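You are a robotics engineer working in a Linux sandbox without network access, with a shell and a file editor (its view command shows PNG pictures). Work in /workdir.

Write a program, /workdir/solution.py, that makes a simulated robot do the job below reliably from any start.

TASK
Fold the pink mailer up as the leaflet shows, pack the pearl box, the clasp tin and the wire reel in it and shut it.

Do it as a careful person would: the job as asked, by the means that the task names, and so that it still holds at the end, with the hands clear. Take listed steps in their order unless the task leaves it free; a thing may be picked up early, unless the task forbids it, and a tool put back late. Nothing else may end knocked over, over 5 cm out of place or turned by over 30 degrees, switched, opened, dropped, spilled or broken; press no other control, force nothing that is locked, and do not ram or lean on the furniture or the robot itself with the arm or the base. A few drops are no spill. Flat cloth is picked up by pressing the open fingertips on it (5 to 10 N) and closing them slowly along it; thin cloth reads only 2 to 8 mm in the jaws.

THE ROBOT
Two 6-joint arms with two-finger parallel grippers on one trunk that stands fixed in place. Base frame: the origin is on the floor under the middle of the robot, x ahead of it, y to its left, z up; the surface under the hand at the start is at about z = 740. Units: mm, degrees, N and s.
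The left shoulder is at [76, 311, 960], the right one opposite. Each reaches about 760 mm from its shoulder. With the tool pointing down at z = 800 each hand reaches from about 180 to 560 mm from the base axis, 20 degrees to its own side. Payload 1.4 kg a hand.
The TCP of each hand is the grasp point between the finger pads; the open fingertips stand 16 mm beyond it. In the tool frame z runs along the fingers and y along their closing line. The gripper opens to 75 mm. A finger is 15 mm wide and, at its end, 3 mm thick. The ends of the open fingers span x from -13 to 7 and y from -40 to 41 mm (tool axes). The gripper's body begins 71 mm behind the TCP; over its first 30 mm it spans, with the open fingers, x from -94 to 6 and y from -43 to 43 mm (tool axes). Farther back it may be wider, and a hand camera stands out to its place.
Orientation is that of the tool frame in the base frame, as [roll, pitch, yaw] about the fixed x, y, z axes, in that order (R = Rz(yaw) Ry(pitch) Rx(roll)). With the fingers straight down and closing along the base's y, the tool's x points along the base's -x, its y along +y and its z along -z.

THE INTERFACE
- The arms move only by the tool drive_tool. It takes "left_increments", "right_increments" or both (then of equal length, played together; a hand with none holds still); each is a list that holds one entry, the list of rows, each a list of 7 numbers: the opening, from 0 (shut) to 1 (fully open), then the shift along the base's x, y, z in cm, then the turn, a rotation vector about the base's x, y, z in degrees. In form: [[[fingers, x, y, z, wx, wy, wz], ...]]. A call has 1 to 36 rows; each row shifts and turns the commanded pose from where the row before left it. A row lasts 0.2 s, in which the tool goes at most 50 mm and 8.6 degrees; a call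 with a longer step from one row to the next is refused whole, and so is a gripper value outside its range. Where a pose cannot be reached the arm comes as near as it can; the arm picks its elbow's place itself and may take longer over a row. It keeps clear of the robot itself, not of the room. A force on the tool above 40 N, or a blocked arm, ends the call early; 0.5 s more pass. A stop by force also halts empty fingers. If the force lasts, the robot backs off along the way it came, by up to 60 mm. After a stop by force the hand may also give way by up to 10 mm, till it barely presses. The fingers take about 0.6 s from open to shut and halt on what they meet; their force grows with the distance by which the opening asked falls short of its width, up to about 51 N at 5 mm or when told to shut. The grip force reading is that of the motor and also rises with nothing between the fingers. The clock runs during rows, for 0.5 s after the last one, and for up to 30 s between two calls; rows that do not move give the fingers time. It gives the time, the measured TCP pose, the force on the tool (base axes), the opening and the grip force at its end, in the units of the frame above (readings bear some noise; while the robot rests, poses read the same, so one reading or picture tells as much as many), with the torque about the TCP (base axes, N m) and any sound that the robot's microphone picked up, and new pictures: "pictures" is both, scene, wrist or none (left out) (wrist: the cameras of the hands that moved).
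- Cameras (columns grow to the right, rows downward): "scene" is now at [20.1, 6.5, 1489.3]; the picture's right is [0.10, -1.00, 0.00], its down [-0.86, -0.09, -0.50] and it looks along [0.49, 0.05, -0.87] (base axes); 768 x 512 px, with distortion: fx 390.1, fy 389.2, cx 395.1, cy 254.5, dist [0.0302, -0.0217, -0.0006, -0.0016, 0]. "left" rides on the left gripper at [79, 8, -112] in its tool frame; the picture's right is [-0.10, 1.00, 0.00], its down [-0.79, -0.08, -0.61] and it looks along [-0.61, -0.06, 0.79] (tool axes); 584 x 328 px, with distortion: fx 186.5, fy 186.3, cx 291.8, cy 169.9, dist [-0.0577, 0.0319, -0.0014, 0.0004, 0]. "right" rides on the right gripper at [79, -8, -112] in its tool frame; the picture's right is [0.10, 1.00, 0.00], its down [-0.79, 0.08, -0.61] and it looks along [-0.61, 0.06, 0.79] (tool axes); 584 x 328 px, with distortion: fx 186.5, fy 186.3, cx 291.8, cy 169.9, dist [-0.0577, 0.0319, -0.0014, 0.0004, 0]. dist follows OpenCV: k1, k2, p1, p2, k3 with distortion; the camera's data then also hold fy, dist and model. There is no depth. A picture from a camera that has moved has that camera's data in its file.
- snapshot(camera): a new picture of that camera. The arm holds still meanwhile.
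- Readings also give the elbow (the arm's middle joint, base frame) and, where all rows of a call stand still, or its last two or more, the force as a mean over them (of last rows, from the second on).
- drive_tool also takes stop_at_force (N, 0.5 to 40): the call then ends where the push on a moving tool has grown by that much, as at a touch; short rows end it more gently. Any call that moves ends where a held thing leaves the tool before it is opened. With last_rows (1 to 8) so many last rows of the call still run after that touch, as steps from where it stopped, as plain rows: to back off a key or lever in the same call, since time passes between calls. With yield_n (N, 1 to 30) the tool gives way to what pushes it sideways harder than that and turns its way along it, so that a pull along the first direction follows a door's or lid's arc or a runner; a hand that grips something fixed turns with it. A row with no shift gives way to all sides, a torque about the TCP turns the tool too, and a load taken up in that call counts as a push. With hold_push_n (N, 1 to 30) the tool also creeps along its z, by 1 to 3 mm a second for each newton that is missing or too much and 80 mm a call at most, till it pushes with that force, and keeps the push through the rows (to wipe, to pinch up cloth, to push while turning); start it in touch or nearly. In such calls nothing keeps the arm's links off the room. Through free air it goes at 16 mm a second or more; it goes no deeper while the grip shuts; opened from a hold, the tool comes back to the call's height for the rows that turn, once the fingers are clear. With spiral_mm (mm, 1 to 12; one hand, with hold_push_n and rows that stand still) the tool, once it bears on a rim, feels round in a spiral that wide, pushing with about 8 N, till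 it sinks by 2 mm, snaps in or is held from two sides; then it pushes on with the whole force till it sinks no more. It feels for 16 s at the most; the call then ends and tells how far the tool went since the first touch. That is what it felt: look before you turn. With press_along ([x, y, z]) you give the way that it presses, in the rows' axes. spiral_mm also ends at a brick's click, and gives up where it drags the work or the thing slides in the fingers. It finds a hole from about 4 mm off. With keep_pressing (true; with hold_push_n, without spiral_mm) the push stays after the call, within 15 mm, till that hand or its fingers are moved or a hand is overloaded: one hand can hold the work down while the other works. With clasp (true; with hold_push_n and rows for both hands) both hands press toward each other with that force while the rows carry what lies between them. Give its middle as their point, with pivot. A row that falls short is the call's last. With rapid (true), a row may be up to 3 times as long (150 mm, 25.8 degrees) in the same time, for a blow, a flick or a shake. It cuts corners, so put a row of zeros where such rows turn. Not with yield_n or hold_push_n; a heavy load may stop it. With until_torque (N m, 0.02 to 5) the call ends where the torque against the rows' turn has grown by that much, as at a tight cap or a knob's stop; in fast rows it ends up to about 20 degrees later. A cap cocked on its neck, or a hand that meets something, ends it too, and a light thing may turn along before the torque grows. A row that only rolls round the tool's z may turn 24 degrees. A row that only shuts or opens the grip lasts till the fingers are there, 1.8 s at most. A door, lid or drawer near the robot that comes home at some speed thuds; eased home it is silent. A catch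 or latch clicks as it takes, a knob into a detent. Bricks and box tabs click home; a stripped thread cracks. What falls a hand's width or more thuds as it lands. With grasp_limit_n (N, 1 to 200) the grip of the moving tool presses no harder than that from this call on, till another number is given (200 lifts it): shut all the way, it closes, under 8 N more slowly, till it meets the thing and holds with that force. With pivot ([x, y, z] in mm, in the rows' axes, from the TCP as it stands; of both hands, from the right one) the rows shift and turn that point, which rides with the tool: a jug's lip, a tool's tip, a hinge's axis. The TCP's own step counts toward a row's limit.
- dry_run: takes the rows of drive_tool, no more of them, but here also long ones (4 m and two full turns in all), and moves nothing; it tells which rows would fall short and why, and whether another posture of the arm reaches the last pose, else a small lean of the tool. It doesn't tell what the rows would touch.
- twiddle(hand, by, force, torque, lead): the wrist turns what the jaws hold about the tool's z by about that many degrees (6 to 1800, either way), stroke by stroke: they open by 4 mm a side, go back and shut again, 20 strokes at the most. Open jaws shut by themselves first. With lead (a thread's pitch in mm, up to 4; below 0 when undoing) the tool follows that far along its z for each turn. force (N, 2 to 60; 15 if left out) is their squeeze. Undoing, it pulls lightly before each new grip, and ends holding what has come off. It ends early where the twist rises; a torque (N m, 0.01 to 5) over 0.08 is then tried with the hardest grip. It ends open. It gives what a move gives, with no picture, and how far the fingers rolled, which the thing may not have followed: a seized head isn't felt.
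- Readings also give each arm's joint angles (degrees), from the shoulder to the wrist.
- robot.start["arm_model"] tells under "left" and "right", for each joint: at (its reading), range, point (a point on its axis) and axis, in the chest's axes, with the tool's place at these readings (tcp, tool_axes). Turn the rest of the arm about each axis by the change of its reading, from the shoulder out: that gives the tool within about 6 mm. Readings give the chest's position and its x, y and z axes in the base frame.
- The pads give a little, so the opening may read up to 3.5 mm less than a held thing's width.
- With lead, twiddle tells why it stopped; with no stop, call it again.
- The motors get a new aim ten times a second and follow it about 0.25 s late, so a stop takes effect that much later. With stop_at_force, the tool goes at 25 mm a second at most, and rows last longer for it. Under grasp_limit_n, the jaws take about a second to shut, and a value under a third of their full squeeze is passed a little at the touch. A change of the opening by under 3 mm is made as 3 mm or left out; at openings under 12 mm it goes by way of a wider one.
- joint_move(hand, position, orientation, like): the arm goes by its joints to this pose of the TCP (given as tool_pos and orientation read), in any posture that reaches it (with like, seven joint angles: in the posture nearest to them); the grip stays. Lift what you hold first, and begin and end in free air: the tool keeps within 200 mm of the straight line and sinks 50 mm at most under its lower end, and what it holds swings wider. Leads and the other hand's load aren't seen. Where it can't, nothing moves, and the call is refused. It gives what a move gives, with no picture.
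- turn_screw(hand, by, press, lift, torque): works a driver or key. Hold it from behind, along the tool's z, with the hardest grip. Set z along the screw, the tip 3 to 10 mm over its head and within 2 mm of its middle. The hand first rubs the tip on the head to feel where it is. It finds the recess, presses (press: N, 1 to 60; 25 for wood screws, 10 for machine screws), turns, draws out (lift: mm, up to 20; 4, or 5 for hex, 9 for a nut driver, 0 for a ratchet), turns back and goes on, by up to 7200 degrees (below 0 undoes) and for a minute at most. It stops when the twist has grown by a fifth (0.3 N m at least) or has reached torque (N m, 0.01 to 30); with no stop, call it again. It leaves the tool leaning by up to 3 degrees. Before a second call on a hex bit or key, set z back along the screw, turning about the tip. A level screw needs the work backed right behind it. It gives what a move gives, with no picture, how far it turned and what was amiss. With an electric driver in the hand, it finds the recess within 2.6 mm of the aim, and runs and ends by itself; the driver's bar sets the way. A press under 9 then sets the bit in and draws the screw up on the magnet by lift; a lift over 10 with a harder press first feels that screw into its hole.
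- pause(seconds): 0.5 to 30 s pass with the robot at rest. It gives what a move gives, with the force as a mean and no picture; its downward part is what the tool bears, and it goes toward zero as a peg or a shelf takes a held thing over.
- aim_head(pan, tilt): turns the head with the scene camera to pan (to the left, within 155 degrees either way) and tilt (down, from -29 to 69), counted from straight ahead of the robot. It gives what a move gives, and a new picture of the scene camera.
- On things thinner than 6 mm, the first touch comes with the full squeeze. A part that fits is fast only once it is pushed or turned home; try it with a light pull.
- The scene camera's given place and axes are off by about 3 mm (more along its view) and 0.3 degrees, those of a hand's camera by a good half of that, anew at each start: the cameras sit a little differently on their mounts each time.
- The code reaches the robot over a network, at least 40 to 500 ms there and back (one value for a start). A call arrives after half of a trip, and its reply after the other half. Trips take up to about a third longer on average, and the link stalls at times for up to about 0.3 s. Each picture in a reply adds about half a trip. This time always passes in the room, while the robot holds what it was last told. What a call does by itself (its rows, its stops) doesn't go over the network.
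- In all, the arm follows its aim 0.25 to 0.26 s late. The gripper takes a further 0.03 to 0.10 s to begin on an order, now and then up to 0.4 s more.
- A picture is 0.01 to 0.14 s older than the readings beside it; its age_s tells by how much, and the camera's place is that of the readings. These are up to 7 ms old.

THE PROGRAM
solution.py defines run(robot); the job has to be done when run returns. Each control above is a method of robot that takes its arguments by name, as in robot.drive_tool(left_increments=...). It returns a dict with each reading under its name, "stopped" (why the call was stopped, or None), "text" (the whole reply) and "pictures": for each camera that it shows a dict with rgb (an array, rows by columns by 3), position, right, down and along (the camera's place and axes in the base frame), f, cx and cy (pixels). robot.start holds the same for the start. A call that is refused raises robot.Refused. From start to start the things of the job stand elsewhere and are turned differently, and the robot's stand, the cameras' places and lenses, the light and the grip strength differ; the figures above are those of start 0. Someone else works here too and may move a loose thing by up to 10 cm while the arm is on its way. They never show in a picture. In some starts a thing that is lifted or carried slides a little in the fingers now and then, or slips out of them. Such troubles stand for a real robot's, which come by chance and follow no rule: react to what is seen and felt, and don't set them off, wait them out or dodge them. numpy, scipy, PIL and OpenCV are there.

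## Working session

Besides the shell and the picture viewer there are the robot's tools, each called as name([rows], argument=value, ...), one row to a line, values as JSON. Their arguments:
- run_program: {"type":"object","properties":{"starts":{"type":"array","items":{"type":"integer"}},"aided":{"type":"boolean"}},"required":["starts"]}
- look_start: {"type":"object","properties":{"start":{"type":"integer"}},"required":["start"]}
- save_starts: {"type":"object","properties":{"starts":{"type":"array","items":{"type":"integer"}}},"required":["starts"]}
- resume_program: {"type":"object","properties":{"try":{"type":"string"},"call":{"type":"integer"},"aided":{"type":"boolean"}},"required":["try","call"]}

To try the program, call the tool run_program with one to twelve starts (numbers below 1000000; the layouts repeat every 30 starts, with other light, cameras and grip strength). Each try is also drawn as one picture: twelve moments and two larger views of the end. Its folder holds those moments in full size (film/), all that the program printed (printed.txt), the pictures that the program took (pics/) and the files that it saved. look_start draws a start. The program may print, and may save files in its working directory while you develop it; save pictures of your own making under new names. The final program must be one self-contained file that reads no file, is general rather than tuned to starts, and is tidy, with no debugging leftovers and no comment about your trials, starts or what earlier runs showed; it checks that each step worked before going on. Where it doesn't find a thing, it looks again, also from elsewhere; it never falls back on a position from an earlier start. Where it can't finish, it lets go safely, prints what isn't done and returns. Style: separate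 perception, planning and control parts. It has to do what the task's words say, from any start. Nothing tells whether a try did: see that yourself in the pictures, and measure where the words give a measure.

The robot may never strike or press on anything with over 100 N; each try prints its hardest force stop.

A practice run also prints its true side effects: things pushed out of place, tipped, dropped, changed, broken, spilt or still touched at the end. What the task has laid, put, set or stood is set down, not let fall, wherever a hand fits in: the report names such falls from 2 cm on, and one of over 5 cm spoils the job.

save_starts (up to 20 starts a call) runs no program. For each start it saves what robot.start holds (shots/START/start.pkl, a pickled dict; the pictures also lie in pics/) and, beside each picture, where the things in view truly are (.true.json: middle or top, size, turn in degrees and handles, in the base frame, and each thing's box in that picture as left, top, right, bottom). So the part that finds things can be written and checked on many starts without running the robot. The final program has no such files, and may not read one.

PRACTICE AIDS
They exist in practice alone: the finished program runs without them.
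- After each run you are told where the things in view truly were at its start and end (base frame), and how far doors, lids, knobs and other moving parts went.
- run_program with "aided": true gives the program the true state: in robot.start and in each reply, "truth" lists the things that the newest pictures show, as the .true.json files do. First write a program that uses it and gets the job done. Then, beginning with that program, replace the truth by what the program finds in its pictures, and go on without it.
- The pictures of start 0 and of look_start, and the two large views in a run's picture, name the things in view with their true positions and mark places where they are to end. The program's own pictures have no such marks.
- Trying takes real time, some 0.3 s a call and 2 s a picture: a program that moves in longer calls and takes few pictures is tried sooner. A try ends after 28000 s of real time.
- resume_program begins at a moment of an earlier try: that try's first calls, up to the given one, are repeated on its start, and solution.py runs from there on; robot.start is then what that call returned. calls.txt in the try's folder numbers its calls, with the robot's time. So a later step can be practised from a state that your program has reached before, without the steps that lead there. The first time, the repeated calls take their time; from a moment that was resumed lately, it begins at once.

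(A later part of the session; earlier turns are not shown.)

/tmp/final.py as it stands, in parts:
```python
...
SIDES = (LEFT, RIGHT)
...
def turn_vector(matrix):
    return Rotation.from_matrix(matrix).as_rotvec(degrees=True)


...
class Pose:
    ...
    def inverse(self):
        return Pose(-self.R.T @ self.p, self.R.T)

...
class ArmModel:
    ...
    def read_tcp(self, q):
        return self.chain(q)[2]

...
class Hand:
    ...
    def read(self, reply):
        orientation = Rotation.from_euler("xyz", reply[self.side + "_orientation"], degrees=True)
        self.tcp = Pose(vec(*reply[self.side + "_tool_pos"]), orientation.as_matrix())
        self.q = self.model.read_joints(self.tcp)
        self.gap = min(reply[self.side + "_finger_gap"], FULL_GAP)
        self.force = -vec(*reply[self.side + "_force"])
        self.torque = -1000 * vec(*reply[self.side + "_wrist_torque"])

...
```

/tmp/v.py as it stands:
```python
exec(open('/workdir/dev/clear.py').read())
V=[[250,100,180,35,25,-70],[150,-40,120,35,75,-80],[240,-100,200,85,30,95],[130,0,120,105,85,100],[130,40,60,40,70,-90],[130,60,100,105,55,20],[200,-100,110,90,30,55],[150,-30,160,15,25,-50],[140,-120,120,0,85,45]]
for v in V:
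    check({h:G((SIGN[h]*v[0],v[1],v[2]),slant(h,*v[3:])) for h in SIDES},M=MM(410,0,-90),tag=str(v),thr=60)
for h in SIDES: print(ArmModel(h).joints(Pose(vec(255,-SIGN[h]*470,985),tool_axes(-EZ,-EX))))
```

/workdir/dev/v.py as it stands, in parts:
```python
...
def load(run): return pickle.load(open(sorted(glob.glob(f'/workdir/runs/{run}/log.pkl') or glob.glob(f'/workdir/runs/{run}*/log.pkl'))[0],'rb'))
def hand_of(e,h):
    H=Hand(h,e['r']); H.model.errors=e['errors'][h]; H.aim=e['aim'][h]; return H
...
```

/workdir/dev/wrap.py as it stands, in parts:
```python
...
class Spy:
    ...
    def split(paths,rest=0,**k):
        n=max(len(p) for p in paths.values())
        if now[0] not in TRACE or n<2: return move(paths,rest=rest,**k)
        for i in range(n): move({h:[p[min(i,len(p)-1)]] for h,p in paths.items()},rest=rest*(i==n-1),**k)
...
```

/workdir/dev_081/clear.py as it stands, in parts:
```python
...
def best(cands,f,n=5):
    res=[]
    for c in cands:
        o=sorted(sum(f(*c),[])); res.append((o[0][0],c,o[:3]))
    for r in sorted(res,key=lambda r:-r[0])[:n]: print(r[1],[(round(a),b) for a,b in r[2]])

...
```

```bash
cd /workdir && cat > dev/lag2.py <<'E'
exec(open('/workdir/dev/v.py').read().split("if __name__")[0])
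import collections
T=collections.defaultdict(list); Fm=collections.defaultdict(list)
for d in sorted(glob.glob('/workdir/runs/1[3-9]*/log.pkl')):
    name=d.split('/')[-2]
    if int(name[:3])<int(sys.argv[1]): continue
    L=pickle.load(open(d,'rb'))['log']; best=collections.defaultdict(lambda:(0,0)); fb=collections.defaultdict(float)
    for e in L:
        if 'right_tool_pos' not in e['r']: continue
        for h in SIDES:
            H=hand_of(e,h); lag=H.model.read_tcp(H.q).inverse()@H.model.read_tcp(e['aim'][h]); k=(e['where'],h[0])
            if not e['r']['stopped']: best[k]=max(best[k],(round(np.linalg.norm(turn_vector(lag.R))),round(np.linalg.norm(lag.p))))
            fb[k]=max(fb[k],np.linalg.norm(H.force))
    for k in best: T[k].append(best[k]); Fm[k].append(round(fb[k]))
for k in T:
    if max(T[k])[0]>=13 or max(Fm[k])>22: print(k,sorted(T[k])[::-1][:7],'F',sorted(Fm[k])[::-1][:8])
E
python3 dev/lag2.py 131
```

```text
('drag', 'l') [(13, 73), (13, 72), (13, 72), (13, 71), (13, 71), (13, 71), (13, 70)] F [12, 11, 11, 10, 10, 9, 9, 9]
('pinch_up', 'l') [(17, 76), (16, 74), (16, 74), (16, 72), (15, 76), (15, 74), (15, 72)] F [22, 20, 20, 20, 20, 20, 20, 19]
('pinch_up', 'r') [(16, 87), (16, 82), (16, 80), (16, 75), (16, 70), (16, 69), (15, 84)] F [22, 22, 22, 21, 21, 21, 21, 21]
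('seat_pinch', 'l') [(9, 60), (9, 56), (9, 53), (8, 55), (8, 54), (8, 52), (8, 52)] F [26, 26, 25, 25, 24, 23, 23, 22]
('seat_pinch', 'r') [(15, 92), (15, 89), (15, 89), (15, 89), (15, 89), (15, 88), (15, 88)] F [27, 26, 26, 26, 26, 26, 24, 23]
('lift_back_wall', 'l') [(16, 93), (16, 92), (16, 92), (16, 90), (15, 92), (15, 92), (15, 91)] F [21, 20, 20, 19, 19, 18, 17, 17]
('hold_down', 'l') [(19, 99), (18, 96), (17, 94), (17, 93), (17, 93), (17, 92), (17, 92)] F [24, 21, 21, 21, 20, 20, 20, 20]
('hold_down', 'r') [(13, 77), (12, 73), (12, 72), (12, 71), (11, 75), (11, 75), (11, 72)] F [20, 20, 20, 19, 18, 18, 18, 18]
('finish', 'l') [(19, 99), (18, 96), (18, 94), (17, 93), (17, 93), (17, 93), (17, 92)] F [18, 18, 18, 18, 17, 17, 17, 17]
('tip_back_wall', 'l') [(19, 99), (18, 96), (18, 94), (17, 94), (17, 93), (17, 93), (17, 92)] F [16, 15, 15, 15, 14, 14, 14, 14]
('tip_back_wall', 'r') [(13, 69), (12, 67), (11, 64), (11, 62), (11, 61), (11, 61), (10, 61)] F [18, 18, 17, 17, 17, 17, 17, 17]
('lift_front_wall', 'l') [(16, 94), (16, 91), (16, 90), (16, 89), (16, 88), (15, 90), (15, 90)] F [20, 20, 20, 20, 19, 19, 19, 18]
('tip_front_wall', 'l') [(17, 91), (17, 91), (17, 88), (17, 87), (16, 90), (16, 90), (16, 90)] F [19, 19, 19, 19, 18, 18, 17, 17]
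('tip_front_wall', 'r') [(17, 91), (15, 87), (15, 86), (15, 86), (15, 84), (15, 83), (15, 78)] F [21, 19, 19, 17, 17, 17, 16, 16]
('turn_ears_in', 'r') [(13, 75), (12, 73), (12, 73), (12, 71), (12, 71), (12, 71), (12, 71)] F [31, 20, 19, 19, 18, 18, 18, 18]
('right_wall', 'r') [(13, 77), (12, 75), (12, 72), (12, 71), (11, 71), (11, 71), (11, 71)] F [20, 20, 19, 19, 19, 19, 18, 18]
('lower_wings_in', 'r') [(13, 74), (4, 15), (4, 13), (4, 12), (3, 21), (3, 13), (3, 13)] F [14, 11, 10, 8, 8, 7, 6, 6]
```

```bash
cd /workdir && wc -l src/*.py && cat src/g_job.py
```

```text
   113 src/a_geom.py
   126 src/b_arm.py
   119 src/c_mailer.py
    85 src/d2_calibration.py
    77 src/d3_eyes.py
   302 src/d_perception.py
   586 src/e_planning.py
   274 src/f_control.py
   636 src/g_job.py
  2318 total
# ======================================================================================
# The job
# ======================================================================================

class Job:
    """The steps of the job. Each is checked with the cameras and repeated if it has not worked."""

    def __init__(self, robot):
        self.robot = robot
        self.motion = Motion(robot)
        self.hands = Hands(self.motion)
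        self.eyes = Eyes(robot, self.motion.hands)
        self.packers = {}

    def steps(self):
        return [("finding the mailer and the three things", self.survey),
                ("clearing the space for the blank", self.clear_space),
                ("laying the blank square", self.lay_square),
                ("lifting the flaps off the table", self.lift_flaps),
                ("folding the back wall up", self.fold_back_wall),
                ("folding the front wall up", self.fold_front_wall),
                ("folding the four ears in", self.fold_ears),
                ("rolling and locking the left side wall", lambda: self.lock_side(LEFT)),
                ("rolling and locking the right side wall", lambda: self.lock_side(RIGHT)),
                ("packing the three things", self.pack),
                ("shutting the lid", self.shut)]

    # ---- Looking and checking -------------------------------------------------------

    @property
    def mailer(self):
        return self.eyes.mailer

    @property
    def angles(self):
        return self.eyes.mailer.angles

    def look(self, expected=None, cameras=SIDES):
        self.eyes.look(expected, cameras)
        self.hands.frame = self.mailer.frame

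    def confirm(self):
        """With a hand about to touch the mailer: makes sure that it has not been moved meanwhile."""
        if self.eyes.mailer_has_moved():
            raise Setback("the mailer has been moved")

    def attempt(self, action, expected, cameras=SIDES):
        """Tries an action, and looks at the creases that it should have changed."""
        try:
            action()
        except Setback:
            self.hands.withdraw()
        self.look(expected, cameras)

    def work(self, action, expected, done, trouble, well=lambda: True, cameras=SIDES, tries=3):
        """Repeats an action till it is well done."""
        for _ in range(tries):
            self.attempt(action, expected, cameras)
            if done() and well():
                return
        if not done():
            raise Failure(trouble)

    def unchanged(self, *creases):
        return {name: self.angles[name] for name in creases}

    def survey(self):
        self.eyes.turn_head()
        for place in (clear_of_table, gate, clear_of_table):
            self.hands.rest(place)
            if self.eyes.survey():
                break
        else:
            raise Failure("the flat mailer is not to be seen")
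        self.calibrate(FIRST_VIEWS)
        self.find(self.eyes.items)

    def calibrate(self, views):
        """Shows the blank to the hand cameras from several sides, to learn how the arms truly stand."""
        for _ in range(3):
            sightings = []
            for view in views:
                with suppress(Setback):
                    self.motion.travel({side: viewpoint(side, view) for side in SIDES}, rest=2, pictures="wrist")
                    sightings += [self.eyes.mailer_sight(side, self.motion.reply) for side in SIDES]
            self.hands.rest(clear_of_table)
            before = self.mailer.frame
            self.look()
            if apart(before, self.mailer.frame) < 3:
                self.eyes.calibrate([self.eyes.mailer_sight(Eyes.SCENE)] + sightings)
                self.hands.frame = self.mailer.frame
                return
        raise Failure("the blank does not lie still")

    def find(self, items):
        """Looks for the items with one camera after another, and from other places, till all are seen."""
        for place, pan in ((clear_of_table, 0), (gate, 0), (clear_of_table, 25), (gate, -25)):
            self.hands.rest(place)
            if pan:
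                self.eyes.turn_head(pan)
            for camera in (Eyes.SCENE,) + SIDES:
                items = items and self.eyes.spot(camera, items)
            if pan:
                self.eyes.turn_head()
            if not items:
                return
        raise Failure("not to be seen: " + ", ".join(item.name for item in items))

    # ---- Moving the items -----------------------------------------------------------

    def pick(self, side, item, planner):
        """Takes an item off the table, after one more look at it from just above."""
        grasp = planner(self.motion[side].model, item)
        if grasp is None:
            raise Setback("the item is out of reach")
        goal = Goal(grasp.pose, OPEN_GAP)
        self.motion.travel({side: goal.shifted(z=70)})
        for _ in range(3):
            before = item.pose.p
            unseen = self.eyes.spot(side, [item]) and self.eyes.spot(Eyes.SCENE, [item])
            if unseen or np.linalg.norm(item.pose.p - before) > 30:
                raise Setback("the item has been moved")
            goal = goal.shifted(*item.pose.p - before)
            if np.linalg.norm(item.pose.p - before) < 10:
                break
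            self.motion.move({side: [goal.shifted(z=70)]})
        self.motion.move({side: [goal.shifted(z=22)]})
        self.motion.land(side, goal)
        self.motion.set_gap({side: 0}, limit=30)
        self.motion.move({side: [goal.opened(0).shifted(z=45)]})
        self.check_grip(side, item)

    def holds(self, side, item):
        return abs(self.motion[side].gap - item.width + 2) < 6

    def check_grip(self, side, item):
        if not self.holds(side, item):
            raise Setback("the item is not in the jaws")

    def set_down(self, side, item, spot):
        """Sets the held item on the table, pointing away from the arm's foot."""
        hand = self.motion[side]
        heading = heading_from(hand.model, spot)
        elevation = np.degrees(np.arcsin(-hand.goal.pose.R[2, 2]))
        goal = Goal(around_item(spot, pointing(heading, elevation), TABLE_Z))
        self.motion.travel({side: goal.shifted(z=45)})
        self.check_grip(side, item)
        self.motion.move({side: [goal.shifted(z=16)]})
        self.motion.land(side, goal.shifted(z=1))
        self.motion.set_gap({side: OPEN_GAP})
        self.motion.move({side: [goal.opened(OPEN_GAP).shifted(z=70)]})
        item.pose = on_table(*spot[:2], heading)

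    def break_off(self, side, item):
        """After a setback with an item: puts it back if it is still held, and looks for it."""
        with suppress(Setback):
            self.motion.move({side: [Goal(self.motion[side].tip, self.motion[side].goal.gap).shifted(z=50)]})
            if self.holds(side, item):
                self.set_down(side, item, item.pose.p)
        self.find([item])

    def park(self, item, area):
        """Sees to it that an item lies outside the area, and so that it can be taken for packing."""
        side = self.packers[item.name]
        model, others = self.motion[side].model, [other for other in self.eyes.items if other is not item]
        for _ in range(6):
            grasp = plan_packing_grasp(model, item)
            if room_from(area, item.pose.p) > 35 and grasp and grasp.cost < 25:
                return
            spot = plan_parking(model, item, others, area, self.eyes.table)
            if spot is None:
                break
            try:
                self.pick(side, item, plan_grasp)
                self.set_down(side, item, spot)
                self.find([item])
            except Setback:
                self.break_off(side, item)
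        raise Failure(f"the {item.name} cannot be moved out of the way")

    def clear_space(self):
        self.packers = packing_hands(self.eyes.items)
        for item in self.eyes.items:
            self.park(item, working_area(self.mailer, self.eyes.table))

    def is_packed(self, item):
        x, y, _ = self.mailer.frame.inverse().apply(item.pose.p)
        return abs(x) < HALF_WIDTH - 15 and abs(y) < HALF_DEPTH - 10

    def put_in(self, side, item):
        way = packing_way(side, item)
        self.hands.travel({side: way[0]})
        self.check_grip(side, item)
        self.confirm()
        self.hands.move(side, way[1:-1], speed=90)
        self.motion.land(side, way[-1].seen_from(self.mailer.frame))
        self.check_grip(side, item)
        gap = self.motion[side].gap + 9
        self.motion.set_gap({side: gap})
        item.pose = on_table(*self.mailer.frame.apply(way[-1].pose.p)[:2], yaw_of(self.mailer.frame) + 90)
        self.hands.move(side, [goal.opened(gap) for goal in way[-3:0:-1]])
        self.hands.rest(gate)
        self.eyes.spot(Eyes.SCENE, [item])

    def pack(self):
        for item in self.eyes.items:
            side = self.packers[item.name]
            for _ in range(6):
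                if self.is_packed(item):
                    break
                try:
                    if plan_packing_grasp(self.motion[side].model, item) is None:
                        self.park(item, working_area(self.mailer, self.eyes.table))
                    self.pick(side, item, plan_packing_grasp)
                    self.put_in(side, item)
                except Setback:
                    self.break_off(side, item)
                    self.hands.rest(gate)
                    self.look()
            if not self.is_packed(item):
                raise Failure(f"the {item.name} is not in the box")

    # ---- Moving the mailer ----------------------------------------------------------

    def slide(self, place, tolerance=12):
        """Drags the mailer by two flat panels till it lies at the place."""
        models = {side: self.motion[side].model for side in SIDES}
        for _ in range(12):
            target = short_of_leaflet(self.mailer, place, self.eyes.table)
            if apart(self.mailer.frame, target) < tolerance:
                return
            tracks = plan_slide(models, self.mailer, target, self.eyes.table)
            if tracks is None:
                break
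            try:
                self.drag(tracks)
            except Setback:
                self.hands.withdraw()
            self.hands.rest(clear_of_table)
            self.look()
        raise Failure("the mailer cannot be slid into place")

    def drag(self, tracks):
        starts = {side: Goal(poses[0]) for side, poses in tracks.items()}
        self.motion.travel({side: start.shifted(z=70) for side, start in starts.items()})
        self.confirm()
        self.motion.move({side: [start.shifted(z=6)] for side, start in starts.items()})
        self.motion.settle(*SIDES, tolerance=2)
        self.motion.move({side: dragging(poses) for side, poses in tracks.items()}, speed=70, keep_trim=True)
        ends = {side: Goal(Pose(self.motion[side].tip.p, start.pose.R)) for side, start in starts.items()}
        self.motion.move({side: [end.pushing(-5 * EZ), end.shifted(z=5), end.shifted(z=70)]
                          for side, end in ends.items()}, speed=80)

    def bring_to(self, place, tolerance=16):
        """Brings the mailer back to a place, by its front wall if that stands."""
        if self.angles["front wall"] < 70:
            self.slide(place, tolerance)
        elif apart(self.mailer.frame, place) > tolerance:
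            self.take_front_wall(LEFT if self.mailer.frame.p[1] > place.p[1] else RIGHT, place)
            self.hands.let_go()
            self.hands.rest(gate)
            self.look()

    def lay_square(self):
        self.slide(square_place(self.eyes.table))
        self.calibrate(CLOSE_VIEWS)

    def hold_down(self, hold):
        self.hands.travel({hold.side: hold.way[0]})
        self.confirm()
        self.hands.press_down(hold)

    def finish(self, side):
        """Takes the working hand away, and then the holding one."""
        self.hands.rest(gate, [side])
        self.hands.let_go()
        self.hands.rest(gate)

    # ---- Folding --------------------------------------------------------------------

    def lift_flaps(self):
        self.lift_flap(FRONT_PINCH, square_place(self.eyes.table), 18, 21)
        for pinch in HEM_PINCHES:
            self.lift_flap(pinch, square_place(self.eyes.table), 30)

    def lift_flap(self, pinch, place, tolerance, enough=16):
        def action():
            self.slide(place, tolerance)
            self.pinch_up(pinch)

        self.work(action, {pinch.name: enough + 2}, lambda: self.angles[pinch.name] > 12, f"the {pinch.name} stays flat",
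                  lambda: self.angles[pinch.name] > enough, cameras=[pinch.side], tries=8)

    def pinch_up(self, pinch):
        side, hand = pinch.side, self.motion[pinch.side]
        self.hands.rest(clear_of_table, [OTHER[side]])
        self.hands.travel({side: pinch.start().shifted(z=60)})
        self.confirm()
        landed = self.seat_pinch(pinch)
        width = hand.gap + 2
        with suppress(Setback):
            self.hands.move(side, [pinch.swung(landed, angle, width) for angle in pinch.SWING],
                            keep_trim=True, speed=32, rest=13)
        self.hands.move(side, pinch.release(landed, width, min(FULL_GAP, hand.gap + 12)), keep_trim=True, speed=80)

    def seat_pinch(self, pinch):
        """Shuts the jaws on the flap's edge; their gap shows if the inner one is behind the crease."""
        side, hand = pinch.side, self.motion[pinch.side]
        length = pinch.panel.length * cos(self.angles[pinch.name])
        inward = 0.7 * (pinch.panel.length - length)
        for tries_left in (2, 1, 0):
            start = pinch.start(inward)
            self.hands.move(side, [start.shifted(z=10)])
            self.motion.settle(side)
            self.hands.bear_on(side, pinch.landed(start))
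            landed = self.hands.tip(side)
            shut = pinch.swung(landed, 0, pinch.span, share=0.8)
            self.hands.move(side, [replace(shut, gap=pinch.gap), shut], keep_trim=True, rest=5, grasp_limit_n=pinch.SQUEEZE)
            behind = hand.gap + 1.5 - length
            if not (-4 < behind < 2.5 and tries_left):
                return landed
            self.hands.move(side, [Goal(landed, pinch.gap)], keep_trim=True, rest=3)
            inward += min(4, pinch.BEHIND - behind)

    def fold_back_wall(self):
        self.work(self.lift_back_wall, {"back wall": 52, "lid": 3, "right lid wing": 0},
                  lambda: self.angles["back wall"] > 38, "the back wall does not rise")
        expected = {"back wall": 86, "lid": 0, "left back ear": -9, "right back ear": -9}
        tops = iter((151, 154, 157))
        self.work(lambda: self.tip_back_wall(next(tops)), {**expected, **self.unchanged("right lid wing", "front wall")},
< truncated lines 342-376 >
...hands.push_harder(RIGHT, back_wall_under, top)
        self.motion.wait(6)
        self.hands.move(RIGHT, [behind_back_wall(angle, 88) for angle in (135, 120, 105, 90)]
                        + way_behind_back_wall(86)[::-1], speed=80)
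        self.finish(RIGHT)

    def fold_front_wall(self):
        self.work(self.lift_front_wall, {"front wall": 42, **self.unchanged("back wall", "lid")},
                  lambda: self.angles["front wall"] > 30, "the front wall does not rise", tries=4)
        expected = {"front wall": 86, "left front ear": -14, "right front ear": -14}
        self.work(self.tip_front_wall, {**expected, **self.unchanged("back wall", "lid")},
                  lambda: self.angles["front wall"] > 72, "the front wall does not stay up",
                  lambda: self.angles["front wall"] > 84)

    def lift_front_wall(self, top=72):
        """Raises the front wall by its edge, far enough for a fingertip to get under it."""
        self.bring_to(WORK_PLACE)
        self.hold_down(FRONT_HOLD)
        rest = self.angles["front wall"]
        start = on_front_edge(max(12, rest - 3), rest).shifted(y=-18)
        self.hands.approach(RIGHT, [start.shifted(z=70), start], 1.5)
        for angle in np.linspace(rest, top, 6):
            self.hands.push([on_front_edge(angle, rest)], speed=50, keep_trim=True)
            self.motion.settle(RIGHT, tolerance=3, tries=2, ignore=self.hands.frame.R @ vec(0, -cos(angle), sin(angle)))
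        self.motion.wait(3)
        end = on_front_edge(top - 20, rest)
        self.hands.push([end, end.shifted(0, -22, -4), end.shifted(20, -25, 60)], speed=80)
        self.finish(RIGHT)

    def tip_front_wall(self, top=151):
        """Bends the front wall far inward, from where it springs back upright."""
        self.bring_to(WORK_PLACE)
        self.hold_down(FRONT_HOLD)
        rest = self.angles["front wall"]
        arc = [under_front_wall(angle, rest) for angle in np.linspace(rest, top, 10)]
        start = arc[0].shifted(y=-26)
        self.hands.approach(RIGHT, [start.shifted(30, 5, 75), start.shifted(z=25), start])
        self.hands.push(arc, speed=60)
        self.motion.settle(RIGHT)
        self.motion.wait(6)
        end = under_front_wall(80, 90)
        self.hands.push([under_front_wall(angle, 88) for angle in (135, 120, 105, 90)]
                        + [end.shifted(y=-15), end.shifted(40, -15, 60)], speed=80)
        self.finish(RIGHT)

    def open_ears(self, side):
        return [end for end in (BACK, FRONT) if self.angles[f"{side} {end} ear"] < 72]

    def fold_ears(self):
        for side in SIDES:
            expected = {f"{side} {end} ear": 86 for end in (BACK, FRONT)}
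            self.work(lambda: self.turn_ears_in(side), {**expected, **self.unchanged("back wall", "front wall", "lid")},
                      lambda: not self.open_ears(side), f"the {side} ears do not stay in")

    def turn_ears_in(self, side, top=152):
        self.bring_to(WORK_PLACE)
        self.hold_down(SIDE_HOLDS[OTHER[side]])
        for end in (BACK, FRONT) if BACK in self.open_ears(side) else (FRONT,):
            wall = self.angles[end + " wall"]
            done = behind_ear(side, end, wall, 70, 90)
            self.hands.approach(side, way_behind_ear(side, end, wall, min(0, self.angles[f"{side} {end} ear"])))
            self.hands.push([behind_ear(side, end, wall, angle) for angle in (0, 20, 45, 70, 90, 110, 130, 140, top)],
                            speed=60)
            self.motion.settle(side, ignore=EZ)
            self.motion.wait(4)
            self.hands.push([behind_ear(side, end, wall, angle, 90) for angle in (130, 110, 90)]
                            + [done, done.shifted(SIGN[side] * 70, -20, 50)], speed=80)
        self.finish(side)

    def side_stands(self, side):
        outer, top, inner = (self.angles[f"{side} {name}"] for name in HEM)
        return outer > 80 and outer + top + inner > 215

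    def lock_side(self, side):
        hem = {name: angle for name, angle in locked_side(side).items() if "ear" not in name}
        expected = {**hem, "back wall": 90, "front wall": 90, **self.unchanged("lid", side + " lid wing")}
        self.motion.clicks = 0
        for _ in range(4):
            self.attempt(lambda: self.roll_side(side), expected)
            if self.side_stands(side) and self.motion.clicks < TABS:
                self.attempt(lambda: self.press_side(side), expected)
            if self.side_stands(side) and self.motion.clicks >= TABS:
                self.eyes.mailer = self.mailer.folded(locked_side(side))
                return
        raise Failure(f"the {side} side wall does not lock")

    def roll_side(self, side):
        self.bring_to(WORK_PLACE)
        self.hold_down(SIDE_HOLDS[OTHER[side]])
        outer, top, inner = (self.angles[f"{side} {name}"] for name in HEM)
        if outer < 70 and not self.side_stands(OTHER[side]):
            for end in (BACK, FRONT):
                self.right_wall(side, end)
        if self.angles[side + " lid wing"] > 8:
            self.flatten_wing(side)
        way, goals = plan_roll(side, outer, top + inner)
        self.hands.approach(side, way, 1.2)
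        self.hands.move(side, goals[:1], speed=40, keep_trim=True)
        self.hands.push(goals, speed=50)
        self.motion.settle(side)
        self.motion.wait(3)
        self.snap_tabs(side)
        free = rolled(side, 30 if self.motion.clicks >= TABS else 60)
        self.hands.move(side, [free], rest=3, keep_trim=True)
        self.hands.move(side, [free.backed(75), free.backed(75).shifted(SIGN[side] * 30, 0, 25)])
        self.finish(side)

    def snap_tabs(self, side):
        """Pinches the wall flat, then drags its inner half down with a light grip till the tabs click."""
        shut = rolled(side, 0)
        for grip in (8, 12, 6):
            self.hands.move(side, [shut.opened(gap) for gap in (26, 21, 16, 0)],
                            speed=40, keep_trim=True, rest=5, grasp_limit_n=200)
            if self.motion[side].gap < 4 * CARD and self.motion.clicks < TABS:
                self.motion.set_gap({side: 0}, limit=grip)
                self.hands.move(side, [shut.pushing(24 * vec(0, sin(20), -cos(20)))], speed=40, keep_trim=True, rest=4)
                self.hands.move(side, [shut], speed=80, keep_trim=True)
            self.motion.set_gap({side: 30}, limit=200)
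            if self.motion.clicks >= TABS:
                return
            self.motion.settle(side, tolerance=2)

    def press_side(self, side):
        """Pushes down on a wall that stands with its tabs at their slots."""
        top = on_wall_top(side)
        way = [top.shifted(SIGN[side] * 60, -15, 40), top.shifted(z=8)]
        self.hands.approach(side, way, 1.2)
        self.hands.bear_on(side, on_wall_top(side, 10))
        self.motion.wait(1)
        self.hands.move(side, [top], speed=60, keep_trim=True)
        self.hands.move(side, way[::-1])
        self.hands.rest(gate)

    def right_wall(self, side, end):
        """Nudges a wall almost upright, so that its ear lies where the side wall will close over it."""
        s, start, done = SIGN[side], righting(side, end, 60), righting(side, end, 74)
        clear, top = {BACK: ((s * 65, -15, 10), 86), FRONT: ((s * 20, -10, 60), 88)}[end]
        self.hands.approach(side, [start.shifted(*clear), start], 3)
        self.hands.push([righting(side, end, angle) for angle in (70, top - 6)], speed=50)
        self.motion.settle(side)
        self.hands.move(side, [righting(side, end, top)], speed=20, keep_trim=True)
        self.motion.settle(side)
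        self.hands.push([done, done.shifted(*clear)])
        self.hands.rest(gate, [side])

    def flatten_wing(self, side):
        """Bends a wing back out of the way of the hand that rolls the side wall."""
        self.hands.travel({side: before_wing(side, 45).backed(50)})
        self.hands.move(side, [before_wing(side, angle) for angle in (45, 15, -18)], speed=60)
        self.motion.settle(side, tolerance=2)
        self.motion.wait(2)
        self.hands.move(side, [before_wing(side, 20), before_wing(side, 20).backed(70)])

    # ---- Shutting -------------------------------------------------------------------

    def shut(self):
        wings = [side + " lid wing" for side in SIDES]
        self.look(self.unchanged("lid", "tuck", *wings))
        self.work(self.curl_tuck, {"lid": -3, "tuck": 47}, lambda: self.angles["tuck"] > 34, "the tuck stays straight")
        self.work(self.lower_wings_in, {"lid": 36, "tuck": 62, **dict.fromkeys(wings, 87)},
                  lambda: lid_lean(self.mailer) > 26 and min(self.angles[name] for name in wings) > 62,
                  "the lid's wings do not stay inside")
        self.work(self.tuck_in, {"lid": 63, "tuck": 105},
                  lambda: lid_lean(self.mailer) > 52 and self.angles["tuck"] > 85, "the tuck does not go in")
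        self.work(self.press_lid, {"lid": 90, "tuck": 88}, lambda: lid_lean(self.mailer) > 85, "the lid does not stay shut")
        self.hands.rest(clear_of_table)

    def take_front_wall(self, side, place):
        """Takes the box by its front wall, slides it to the place and holds it there."""
        open_grip = front_wall_grip(side, 36)
        self.hands.travel({side: open_grip.backed(70)})
        self.confirm()
        self.hands.move(side, [open_grip])
        self.motion.settle(side)
        self.motion.set_gap({side: 0}, limit=200)
        hold = Hold(side, front_wall_grip(side).pushing(-9 * EZ), [open_grip.backed(70), open_grip])
        self.hands.hold = hold
        self.carried_to(place)
        self.hands.move(side, [front_wall_grip(side)], speed=60)
        self.motion.settle(side)
        self.hands.move(side, [hold.goal], keep_trim=True)
        self.look()

    def carried_to(self, place):
        """Notes that the box goes to a place, and with it what it holds."""
        shift = place @ self.mailer.frame.inverse()
        for item in filter(self.is_packed, self.eyes.items):
            item.pose = shift @ item.pose
        self.eyes.mailer, self.hands.frame = self.mailer.placed(place), place

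    def curl_tuck(self, top=106, lean=-25):
        """Gives the tuck a set, with the lid leaning back so that it keeps none itself."""
        self.take_front_wall(LEFT, CURLING_PLACE)
        self.hands.approach(RIGHT, way_onto_tuck(lid_lean(self.mailer), self.angles["tuck"]), 1.2)
        self.motion.set_gap({RIGHT: 0}, limit=200)
        self.hands.push([curling(lean * share, top * share, loaded=True) for share in np.linspace(0, 1, 8)[1:]], speed=70)
        self.motion.settle(RIGHT, tolerance=2)
        self.motion.wait(3)
        way_back = [curling(*stage) for stage in ((0.8 * lean, 0.8 * top), (-10, 66), (5, 56), (12, 50), (4, 41), (3, 44))]
        self.hands.push(way_back + [way_back[-1].opened(30), way_back[-1].opened(30).backed(85)], speed=70)
        self.finish(RIGHT)

    def lower_wings_in(self, low=37):
        """Both hands fold the wings in and lower the lid by them; then one hand takes it on down."""
        self.bring_to(CURLING_PLACE, 25)
        lean, wings = lid_lean(self.mailer), {side: max(3, self.angles[side + " lid wing"]) for side in SIDES}
        starts = {side: wing_grip(side, wings[side], lean, 48) for side in SIDES}
        self.hands.travel({side: start.backed(42) for side, start in starts.items()})
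        self.confirm()
        self.hands.move_both({side: [start] for side, start in starts.items()}, speed=80)
        self.motion.settle(*SIDES, tolerance=1.5)
        self.motion.set_gap(dict.fromkeys(SIDES, 0), limit=200)
        if min(self.motion[side].gap for side in SIDES) < CARD / 3:
            raise Setback("a wing is not in the jaws")
        self.motion.move({side: folding_wing(side, wings[side], lean, self.mailer.frame) for side in SIDES}, speed=70)
        self.carried_to(WORK_PLACE)
        self.motion.settle(*SIDES, tolerance=2, tries=1)
        self.hands.move_both({side: [wing_grip(side, WING_IN, angle, down=1.5) for angle in (20, 28, low)]
                              for side in SIDES}, speed=50, rest=2)
        self.hands.move(LEFT, [wing_grip(LEFT, WING_IN, low, down=2.5)], keep_trim=True)
        self.leave_wing(RIGHT, low)
        self.look({"lid": low - 4, **self.unchanged("tuck"), "left lid wing": 90, "right lid wing": 87}, [RIGHT])
        ridge = on_ridge(lid_lean(self.mailer))
        self.hands.approach(RIGHT, [ridge.shifted(70, -10, 30), ridge.shifted(z=22), ridge.shifted(z=8)], 1.2)
        self.hands.move(RIGHT, [ridge.pushing(-3 * EZ)], speed=30, keep_trim=True)
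        self.leave_wing(LEFT, low)
        self.hands.move(RIGHT, [on_ridge(angle, 3) for angle in (42, 50, 58)], speed=30, keep_trim=True, rest=15)
        self.hands.move(RIGHT, [on_ridge(56), on_ridge(50).shifted(z=4), on_ridge(38).shifted(z=25)], speed=25)
        self.hands.rest(gate)

    def leave_wing(self, side, lean):
        slack = wing_grip(side, 90, lean)
        self.hands.move(side, [slack, slack.opened(12)], rest=2)
        out = slack.opened(12).backed(28)
        self.hands.move(side, [out, out.shifted(SIGN[side] * 45, 0, 25)], speed=60)
        self.hands.rest(gate, [side])

    def tuck_in(self):
        lean, tuck = lid_lean(self.mailer), self.angles["tuck"]
        start = astride_ridge(lean, tuck, wide=True)
        self.hands.travel({RIGHT: start.shifted(70, -10, 40)})
        self.confirm()
        self.hands.move(RIGHT, [start.shifted(z=35), start.shifted(z=8)])
        self.motion.settle(RIGHT)
        for stage in tucking(lean, tuck):
            self.hands.move(RIGHT, [stage], speed=30, keep_trim=True, grasp_limit_n=200)
        self.motion.settle(RIGHT, tolerance=2, tries=2, ignore=self.hands.frame.R[:, 1])
        self.hands.move(RIGHT, [off_tuck(70, 4.5)], speed=40, keep_trim=True, rest=12)
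        self.hands.move(RIGHT, [off_tuck(62), off_tuck(62).shifted(z=70)], speed=50)
        self.hands.rest(gate)

    def press_lid(self):
        start = on_lid(lid_lean(self.mailer))
        self.hands.approach(RIGHT, [start.shifted(60, -10, 45), start.shifted(z=35), start.shifted(z=8)])
        self.hands.move(RIGHT, [on_lid(*stage) for stage in ((max(lid_lean(self.mailer), 72), 2), (82, 3), (92, 6), (92, 12))],
                        speed=30, keep_trim=True, rest=20)
        self.hands.move(RIGHT, [on_lid(92), on_lid(90).shifted(z=50)], speed=30)
        self.hands.rest(gate)


def run(robot):
    job = Job(robot)
    steps = job.steps()
    for index, (_, step) in enumerate(steps):
        try:
            step()
        except (Failure, Setback, robot.Refused) as trouble:
            with suppress(robot.Refused):
                job.hands.withdraw()
            print(f"Stopped: {trouble}. Not done: " + "; ".join(name for name, _ in steps[index:]) + ".")
            return
    print("The mailer is folded, packed and shut.")
```

```bash
cd /workdir && cat src/f_control.py
```

```text
# ======================================================================================
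# Control
# ======================================================================================

class Hand:
    """State of one arm: what it was last told and what it last read."""

    MOST_LAG, MOST_TWIST = 90.0, 17.0    # aimed farther off than this, an arm counts as blocked

    def __init__(self, side, reply):
        self.side = side
        self.model = ArmModel(side)
        self.read(reply)
        self.aim, self.trim = self.q.copy(), np.zeros(6)
        self.goal = Goal(self.tip, self.gap)

    def read(self, reply):
        orientation = Rotation.from_euler("xyz", reply[self.side + "_orientation"], degrees=True)
        self.tcp = Pose(vec(*reply[self.side + "_tool_pos"]), orientation.as_matrix())
        self.q = self.model.read_joints(self.tcp)
        self.gap = min(reply[self.side + "_finger_gap"], FULL_GAP)
        self.force = -vec(*reply[self.side + "_force"])
        self.torque = -1000 * vec(*reply[self.side + "_wrist_torque"])

    @property
    def tip(self):
        return self.model.tip(self.q - UNSEEN_FLEX * (self.aim - self.q))

    def forget_aim(self, loaded=False):
        """After a stop the arm is aimed where it stands; after falling short, where its load shows."""
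        slopes = self.model.jacobian(self.q, self.tcp.p)
        wind_up = (np.degrees(slopes[:3].T @ self.force) + slopes[3:].T @ self.torque) / JOINT_STIFFNESS
        self.aim, self.trim = self.q + wind_up * loaded, np.zeros(6)
        self.goal = Goal(self.tip, self.goal.gap)

    def strain(self, q, aim):
        """The lag of an arm at q behind an aim, as a share of what is allowed."""
        lag = self.model.read_tcp(q).inverse() @ self.model.read_tcp(aim)
        return max(np.linalg.norm(lag.p) / self.MOST_LAG, np.linalg.norm(turn_vector(lag.R)) / self.MOST_TWIST)

    def aim_for(self, goal):
        q = self.model.joints(goal.pose)
        wind_up = (1 + UNSEEN_FLEX) * self.model.wind_up(q, goal.force, goal.pose.apply(goal.contact))
        return np.clip(q + wind_up / max(1.0, self.strain(q, q + wind_up)), JOINT_LOW + 2, JOINT_HIGH - 2)


class Motion:
    """Moves the two soft arms along goals for their true fingertips."""

    ROW_TIME, MAX_ROWS = 0.2, 36

    def __init__(self, robot):
        self.robot = robot
        self.hands = {side: Hand(side, robot.start) for side in SIDES}
        self.reply, self.clicks = robot.start, 0

    def __getitem__(self, side):
        return self.hands[side]

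    def _rows(self, hand, aims):
        """Rows of drive_tool that lead through these (joint aim, gap) pairs."""
        rows, before = [], hand.model.read_tcp(hand.aim)
        for q, gap in aims:
            after = hand.model.read_tcp(q)
            shift, spin = after.p - before.p, turn_vector(after.R @ before.R.T)
            parts = int(max(np.linalg.norm(shift) / 48, np.linalg.norm(spin) / 8.4)) + 1
            rows += [[float(v) for v in (gap / FULL_GAP, *shift / parts / 10, *spin / parts)]] * parts
            before = after
        return rows

    def _read(self):
        for hand in self.hands.values():
            hand.read(self.reply)
        self.clicks += (self.reply.get("heard") or "").count("click")

    def wait(self, seconds):
        self.reply = self.robot.pause(seconds=seconds)
        self._read()

    def _play(self, aims, rest=0, **options):
        rows = {side: self._rows(self[side], aims[side]) for side in aims}
        count = max(len(r) for r in rows.values()) + rest
        for side, r in rows.items():
            r += [[r[-1][0]] + [0.0] * 6] * (count - len(r))
            self[side].aim = aims[side][-1][0]
        for first in range(0, count, self.MAX_ROWS):
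            self.reply = self.robot.drive_tool(
                **{side + "_increments": [r[first:first + self.MAX_ROWS]] for side, r in rows.items()},
                **options)
            self._read()
            stopped = self.reply["stopped"]
            if stopped and "left the tool" in stopped:
                return self._go_on(aims, first + int(re.search(r"\d+", stopped)[0]), rest, **options)
            halted = [side for side in SIDES if stopped or side + " hand out of reach" in self.reply["text"]]
            for side in halted:
                self[side].forget_aim(loaded=not stopped)
            if halted:
                raise Setback(stopped or "a pose is out of reach")

    def _go_on(self, aims, done, rest, **options):
        """Card that springs away from the fingers stops the robot; this takes up the rest of the way."""
        remaining = {}
        for side, hand in self.hands.items():
            path = aims.get(side, [(hand.aim, hand.goal.gap)])
            remaining[side], hand.aim = path[min(done, len(path) - 1):], hand.q
        self._play(remaining, rest, **options)

    def move(self, paths, speed=120.0, rest=0, keep_trim=False, **options):
        """Leads the hands along straight lines through lists of goals, in step with each other."""
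        aims = {side: [] for side in paths}
        for index in range(max(len(goals) for goals in paths.values())):
            legs = {side: (self[side].goal, goals[min(index, len(goals) - 1)])
                    for side, goals in paths.items()}
            length = max(max(np.linalg.norm(b.pose.p - a.pose.p),
                             3 * np.linalg.norm(turn_vector(b.pose.R @ a.pose.R.T)),
                             3 * np.linalg.norm(b.force - a.force)) for a, b in legs.values())
            count = int(length / (speed * self.ROW_TIME)) + 1
            for side, (a, b) in legs.items():
                aims[side] += [(self[side].aim_for(a.towards(b, (k + 1) / count)), b.gap)
                               for k in range(count)]
                self[side].goal = b
        for side, path in aims.items():
            hand, old_trim = self[side], self[side].trim
            if not keep_trim:
                last_leg = path[-1][0] - (path[-3][0] if len(path) > 2 else hand.aim - old_trim)
                hand.trim = JOINT_FRICTION * np.tanh(last_leg / 0.5)
            aims[side] = [(q + old_trim + (hand.trim - old_trim) * (k + 1) / len(path), gap)
                          for k, (q, gap) in enumerate(path)]
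        self._play(aims, rest, **options)

    def travel(self, goals, **options):
        """Takes the hands through free air to one goal each, joint by joint."""
        for _ in range(3):
            self._swing(goals, **options)
            astray = [side for side in goals if np.abs(self[side].aim - self[side].q).max() > 1.2]
            for side in astray:
                self[side].forget_aim()
            if not astray:
                return

    def _swing(self, goals, **options):
        ends = {side: self[side].aim_for(goal) for side, goal in goals.items()}
        count = int(max(np.linalg.norm((ends[side] - self[side].aim) * vec(1.4, 1.4, 1.3, 1.2, 1, 1))
                        for side in goals) / 7) + 2
        shares = np.linspace(0, 1, count + 1)[1:]
        shares = (shares + shares ** 2 * (3 - 2 * shares)) / 2
        aims = {}
        for side, goal in goals.items():
            hand, way = self[side], ends[side] - self[side].aim
            hand.goal, hand.trim = goal, JOINT_FRICTION * np.tanh(way / 0.5)
            aims[side] = [(hand.aim + s * (way + hand.trim), goal.gap) for s in shares]
        self._play(aims, **options)

    def settle(self, *sides, tolerance=1.2, tries=3, ignore=None):
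        """Trims the aims till the fingertips are at their goals, but for the direction `ignore`."""
        for _ in range(tries):
            aims = {}
            for side in sides:
                hand = self[side]
                tip, goal = hand.tip, hand.goal.pose
                miss, twist = goal.p - tip.p, turn_vector(goal.R @ tip.R.T)
                if ignore is not None:
                    miss = miss - ignore * (miss @ ignore)
                step = hand.model.joints(Pose(tip.p + miss, goal.R)) - hand.model.joints(tip)
                step /= max(1.0, np.abs(step).max() / 4)
                if (max(np.linalg.norm(miss), np.linalg.norm(twist)) > tolerance
                        and hand.strain(hand.q, hand.aim + step) < 1.06):
                    hand.trim = hand.trim + step
                    aims[side] = [(hand.aim + step / 2, hand.goal.gap), (hand.aim + step, hand.goal.gap)]
            if not aims:
                return
            self._play(aims)

    def land(self, side, goal):
        """Goes the last bit from where the hand truly is, making up for its sag."""
        hand = self[side]
        hand.goal = replace(hand.goal, pose=hand.tip)
        hand.trim = hand.aim - hand.aim_for(hand.goal)
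        self.move({side: [goal]}, speed=30, keep_trim=True)

    def set_gap(self, gaps, limit=None):
        """Opens or shuts the fingers where the hands stand, and waits for them."""
        for side, gap in gaps.items():
            self[side].goal = replace(self[side].goal, gap=gap)
        options = {} if limit is None else {"grasp_limit_n": limit}
        self._play({side: [(self[side].aim, gap)] for side, gap in gaps.items()}, rest=3, **options)


class Hands:
    """Both hands at work on the mailer, with goals given in its frame."""

    STUCK = 22.0

    def __init__(self, motion):
        self.motion, self.frame, self.hold = motion, WORK_PLACE, None

    def tip(self, side):
        return self.frame.inverse() @ self.motion[side].tip

    def move_both(self, paths, **options):
        self.motion.move({side: [goal.seen_from(self.frame) for goal in goals]
                          for side, goals in paths.items()}, **options)

    def move(self, side, goals, **options):
        self.move_both({side: goals}, **options)

    def travel(self, goals):
        self.motion.travel({side: goal.seen_from(self.frame) for side, goal in goals.items()})

    def approach(self, side, way, tolerance=2.0):
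        """Travels to the first goal of a way and follows the rest of it."""
        self.travel({side: way[0]})
        self.move(side, way[1:])
        self.motion.settle(side, tolerance=tolerance)

    def rest(self, place, sides=SIDES):
        """Takes to their resting places those hands that are not there yet."""
        goals = {side: place(side).opened(self.motion[side].goal.gap) for side in sides
                 if np.linalg.norm(self.motion[side].tip.p - place(side).pose.p) > 20}
        if goals:
            self.motion.travel(goals)

    def bear_on(self, side, goal):
        """Touches down gently before it presses with the goal's force."""
        self.move(side, [goal.pushing(2 * unit(goal.force))], speed=30, keep_trim=True)
        self.move(side, [goal], speed=70, keep_trim=True)

    def press_down(self, hold):
        """Lands the hand that hovers at the start of the hold's way."""
        self.move(hold.side, hold.way[1:])
        self.motion.settle(hold.side, tolerance=2)
        self.hold = hold
        self.bear_on(hold.side, hold.goal)

    def push(self, goals, **options):
        """Moves the free hand, with the holding one braced against its force, unless it sticks."""
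        holder, side = self.hold.side, OTHER[self.hold.side]
        for part in np.array_split(goals, (len(goals) + 2) // 3):
            self.move_both({side: part, holder: [bracing(self.hold, goal) for goal in part]}, **options)
            if np.linalg.norm(self.tip(side).p - part[-1].pose.p) > self.STUCK:
                raise Setback("the card does not give way")

    def push_harder(self, side, progress, enough, step=0.7, most=15):
        """Adds to a hand's force bit by bit, till the card has yielded enough or is about to."""
        hand, before = self.motion[side], progress(self.tip(side))
        for _ in np.arange(0, most, step):
            now = progress(self.tip(side))
            if now + 1.5 * (now - before) > enough:
                return
            harder, before = hand.goal.pushing(hand.goal.force + step * unit(hand.goal.force)), now
            self.motion.move({side: [harder]}, keep_trim=True, rest=5)

    def let_go(self):
        hold, self.hold = self.hold, None
        slack = Goal(Pose(self.tip(hold.side).p, hold.goal.pose.R))
        self.move(hold.side, [slack, slack.opened(hold.way[-1].gap)], speed=100, rest=2)
        self.move(hold.side, hold.way[::-1], speed=100)

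    def withdraw(self):
        """After a setback: eases off, draws the hands back the way that they point, and rests them."""
        holder = self.hold and self.hold.side
        for side in sorted(SIDES, key=lambda s: s == holder):
            hand = self.motion[side]
            slack = Goal(hand.tip, min(FULL_GAP, hand.gap + 14) * (hand.gap > 1))
            with suppress(Setback):
                if side == holder:
                    self.let_go()
                elif np.linalg.norm(slack.pose.p - self.frame.p) < 400:
                    self.motion.move({side: [slack]}, rest=2)
                    self.motion.move({side: [slack.backed(25).shifted(z=5), slack.backed(75).shifted(z=30)]})
            with suppress(Setback):
                self.rest(gate, [side])
```

```bash
cd /workdir && sed -n 338,380p src/g_job.py
```

```text
            self.lift_flap(WING_PINCH, place, 14)
        self.slide(place, 30)
        self.hands.rest(clear_of_table)
        self.hold_down(LIFT_HOLD)
        rest, sprung = max(0, self.angles["back wall"]), 0.55 * top
        start = lifting(rest, max(self.angles["right lid wing"] + 8, 33 - rest), 26)
        self.hands.approach(RIGHT, [start.shifted(45, 0, 60), start.shifted(40, 0, 3)], 1.5)
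        self.hands.move(RIGHT, [start], speed=50, keep_trim=True)
        self.motion.set_gap({RIGHT: 0}, limit=200)
        self.hands.push([lifting(angle, rest=rest) for angle in np.linspace(rest, top, 10)[1:]], speed=70)
        self.motion.settle(RIGHT, tolerance=2)
        self.motion.wait(5)
        free = lifting(sprung, 3, 24)
        self.hands.push([lifting(angle, rest=sprung) for angle in (90, 75)]
                        + [free.opened(0), free, free.backed(50)], speed=70)
        self.finish(RIGHT)

    def tip_back_wall(self, top):
        """Bends the back wall far forward, from where it springs back upright."""
        self.slide(TIPPING_PLACE, 16)
        self.hands.rest(gate)
        self.hold_down(BACK_HOLD)
        rest = self.angles["back wall"]
        self.hands.approach(RIGHT, way_behind_back_wall(rest))
        self.hands.move(RIGHT, [behind_back_wall(angle, rest) for angle in np.linspace(rest, 106, 5)], speed=60)
        self.motion.settle(RIGHT, tolerance=2)
        self.hands.move(RIGHT, [behind_back_wall(angle, rest) for angle in np.linspace(115, 151, 5)], speed=60)
        self.hands.push_harder(RIGHT, back_wall_under, top)
        self.motion.wait(6)
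        self.hands.move(RIGHT, [behind_back_wall(angle, 88) for angle in (135, 120, 105, 90)]
                        + way_behind_back_wall(86)[::-1], speed=80)
        self.finish(RIGHT)

    def fold_front_wall(self):
        self.work(self.lift_front_wall, {"front wall": 42, **self.unchanged("back wall", "lid")},
                  lambda: self.angles["front wall"] > 30, "the front wall does not rise", tries=4)
        expected = {"front wall": 86, "left front ear": -14, "right front ear": -14}
        self.work(self.tip_front_wall, {**expected, **self.unchanged("back wall", "lid")},
                  lambda: self.angles["front wall"] > 72, "the front wall does not stay up",
                  lambda: self.angles["front wall"] > 84)

    def lift_front_wall(self, top=72):
        """Raises the front wall by its edge, far enough for a fingertip to get under it."""
```

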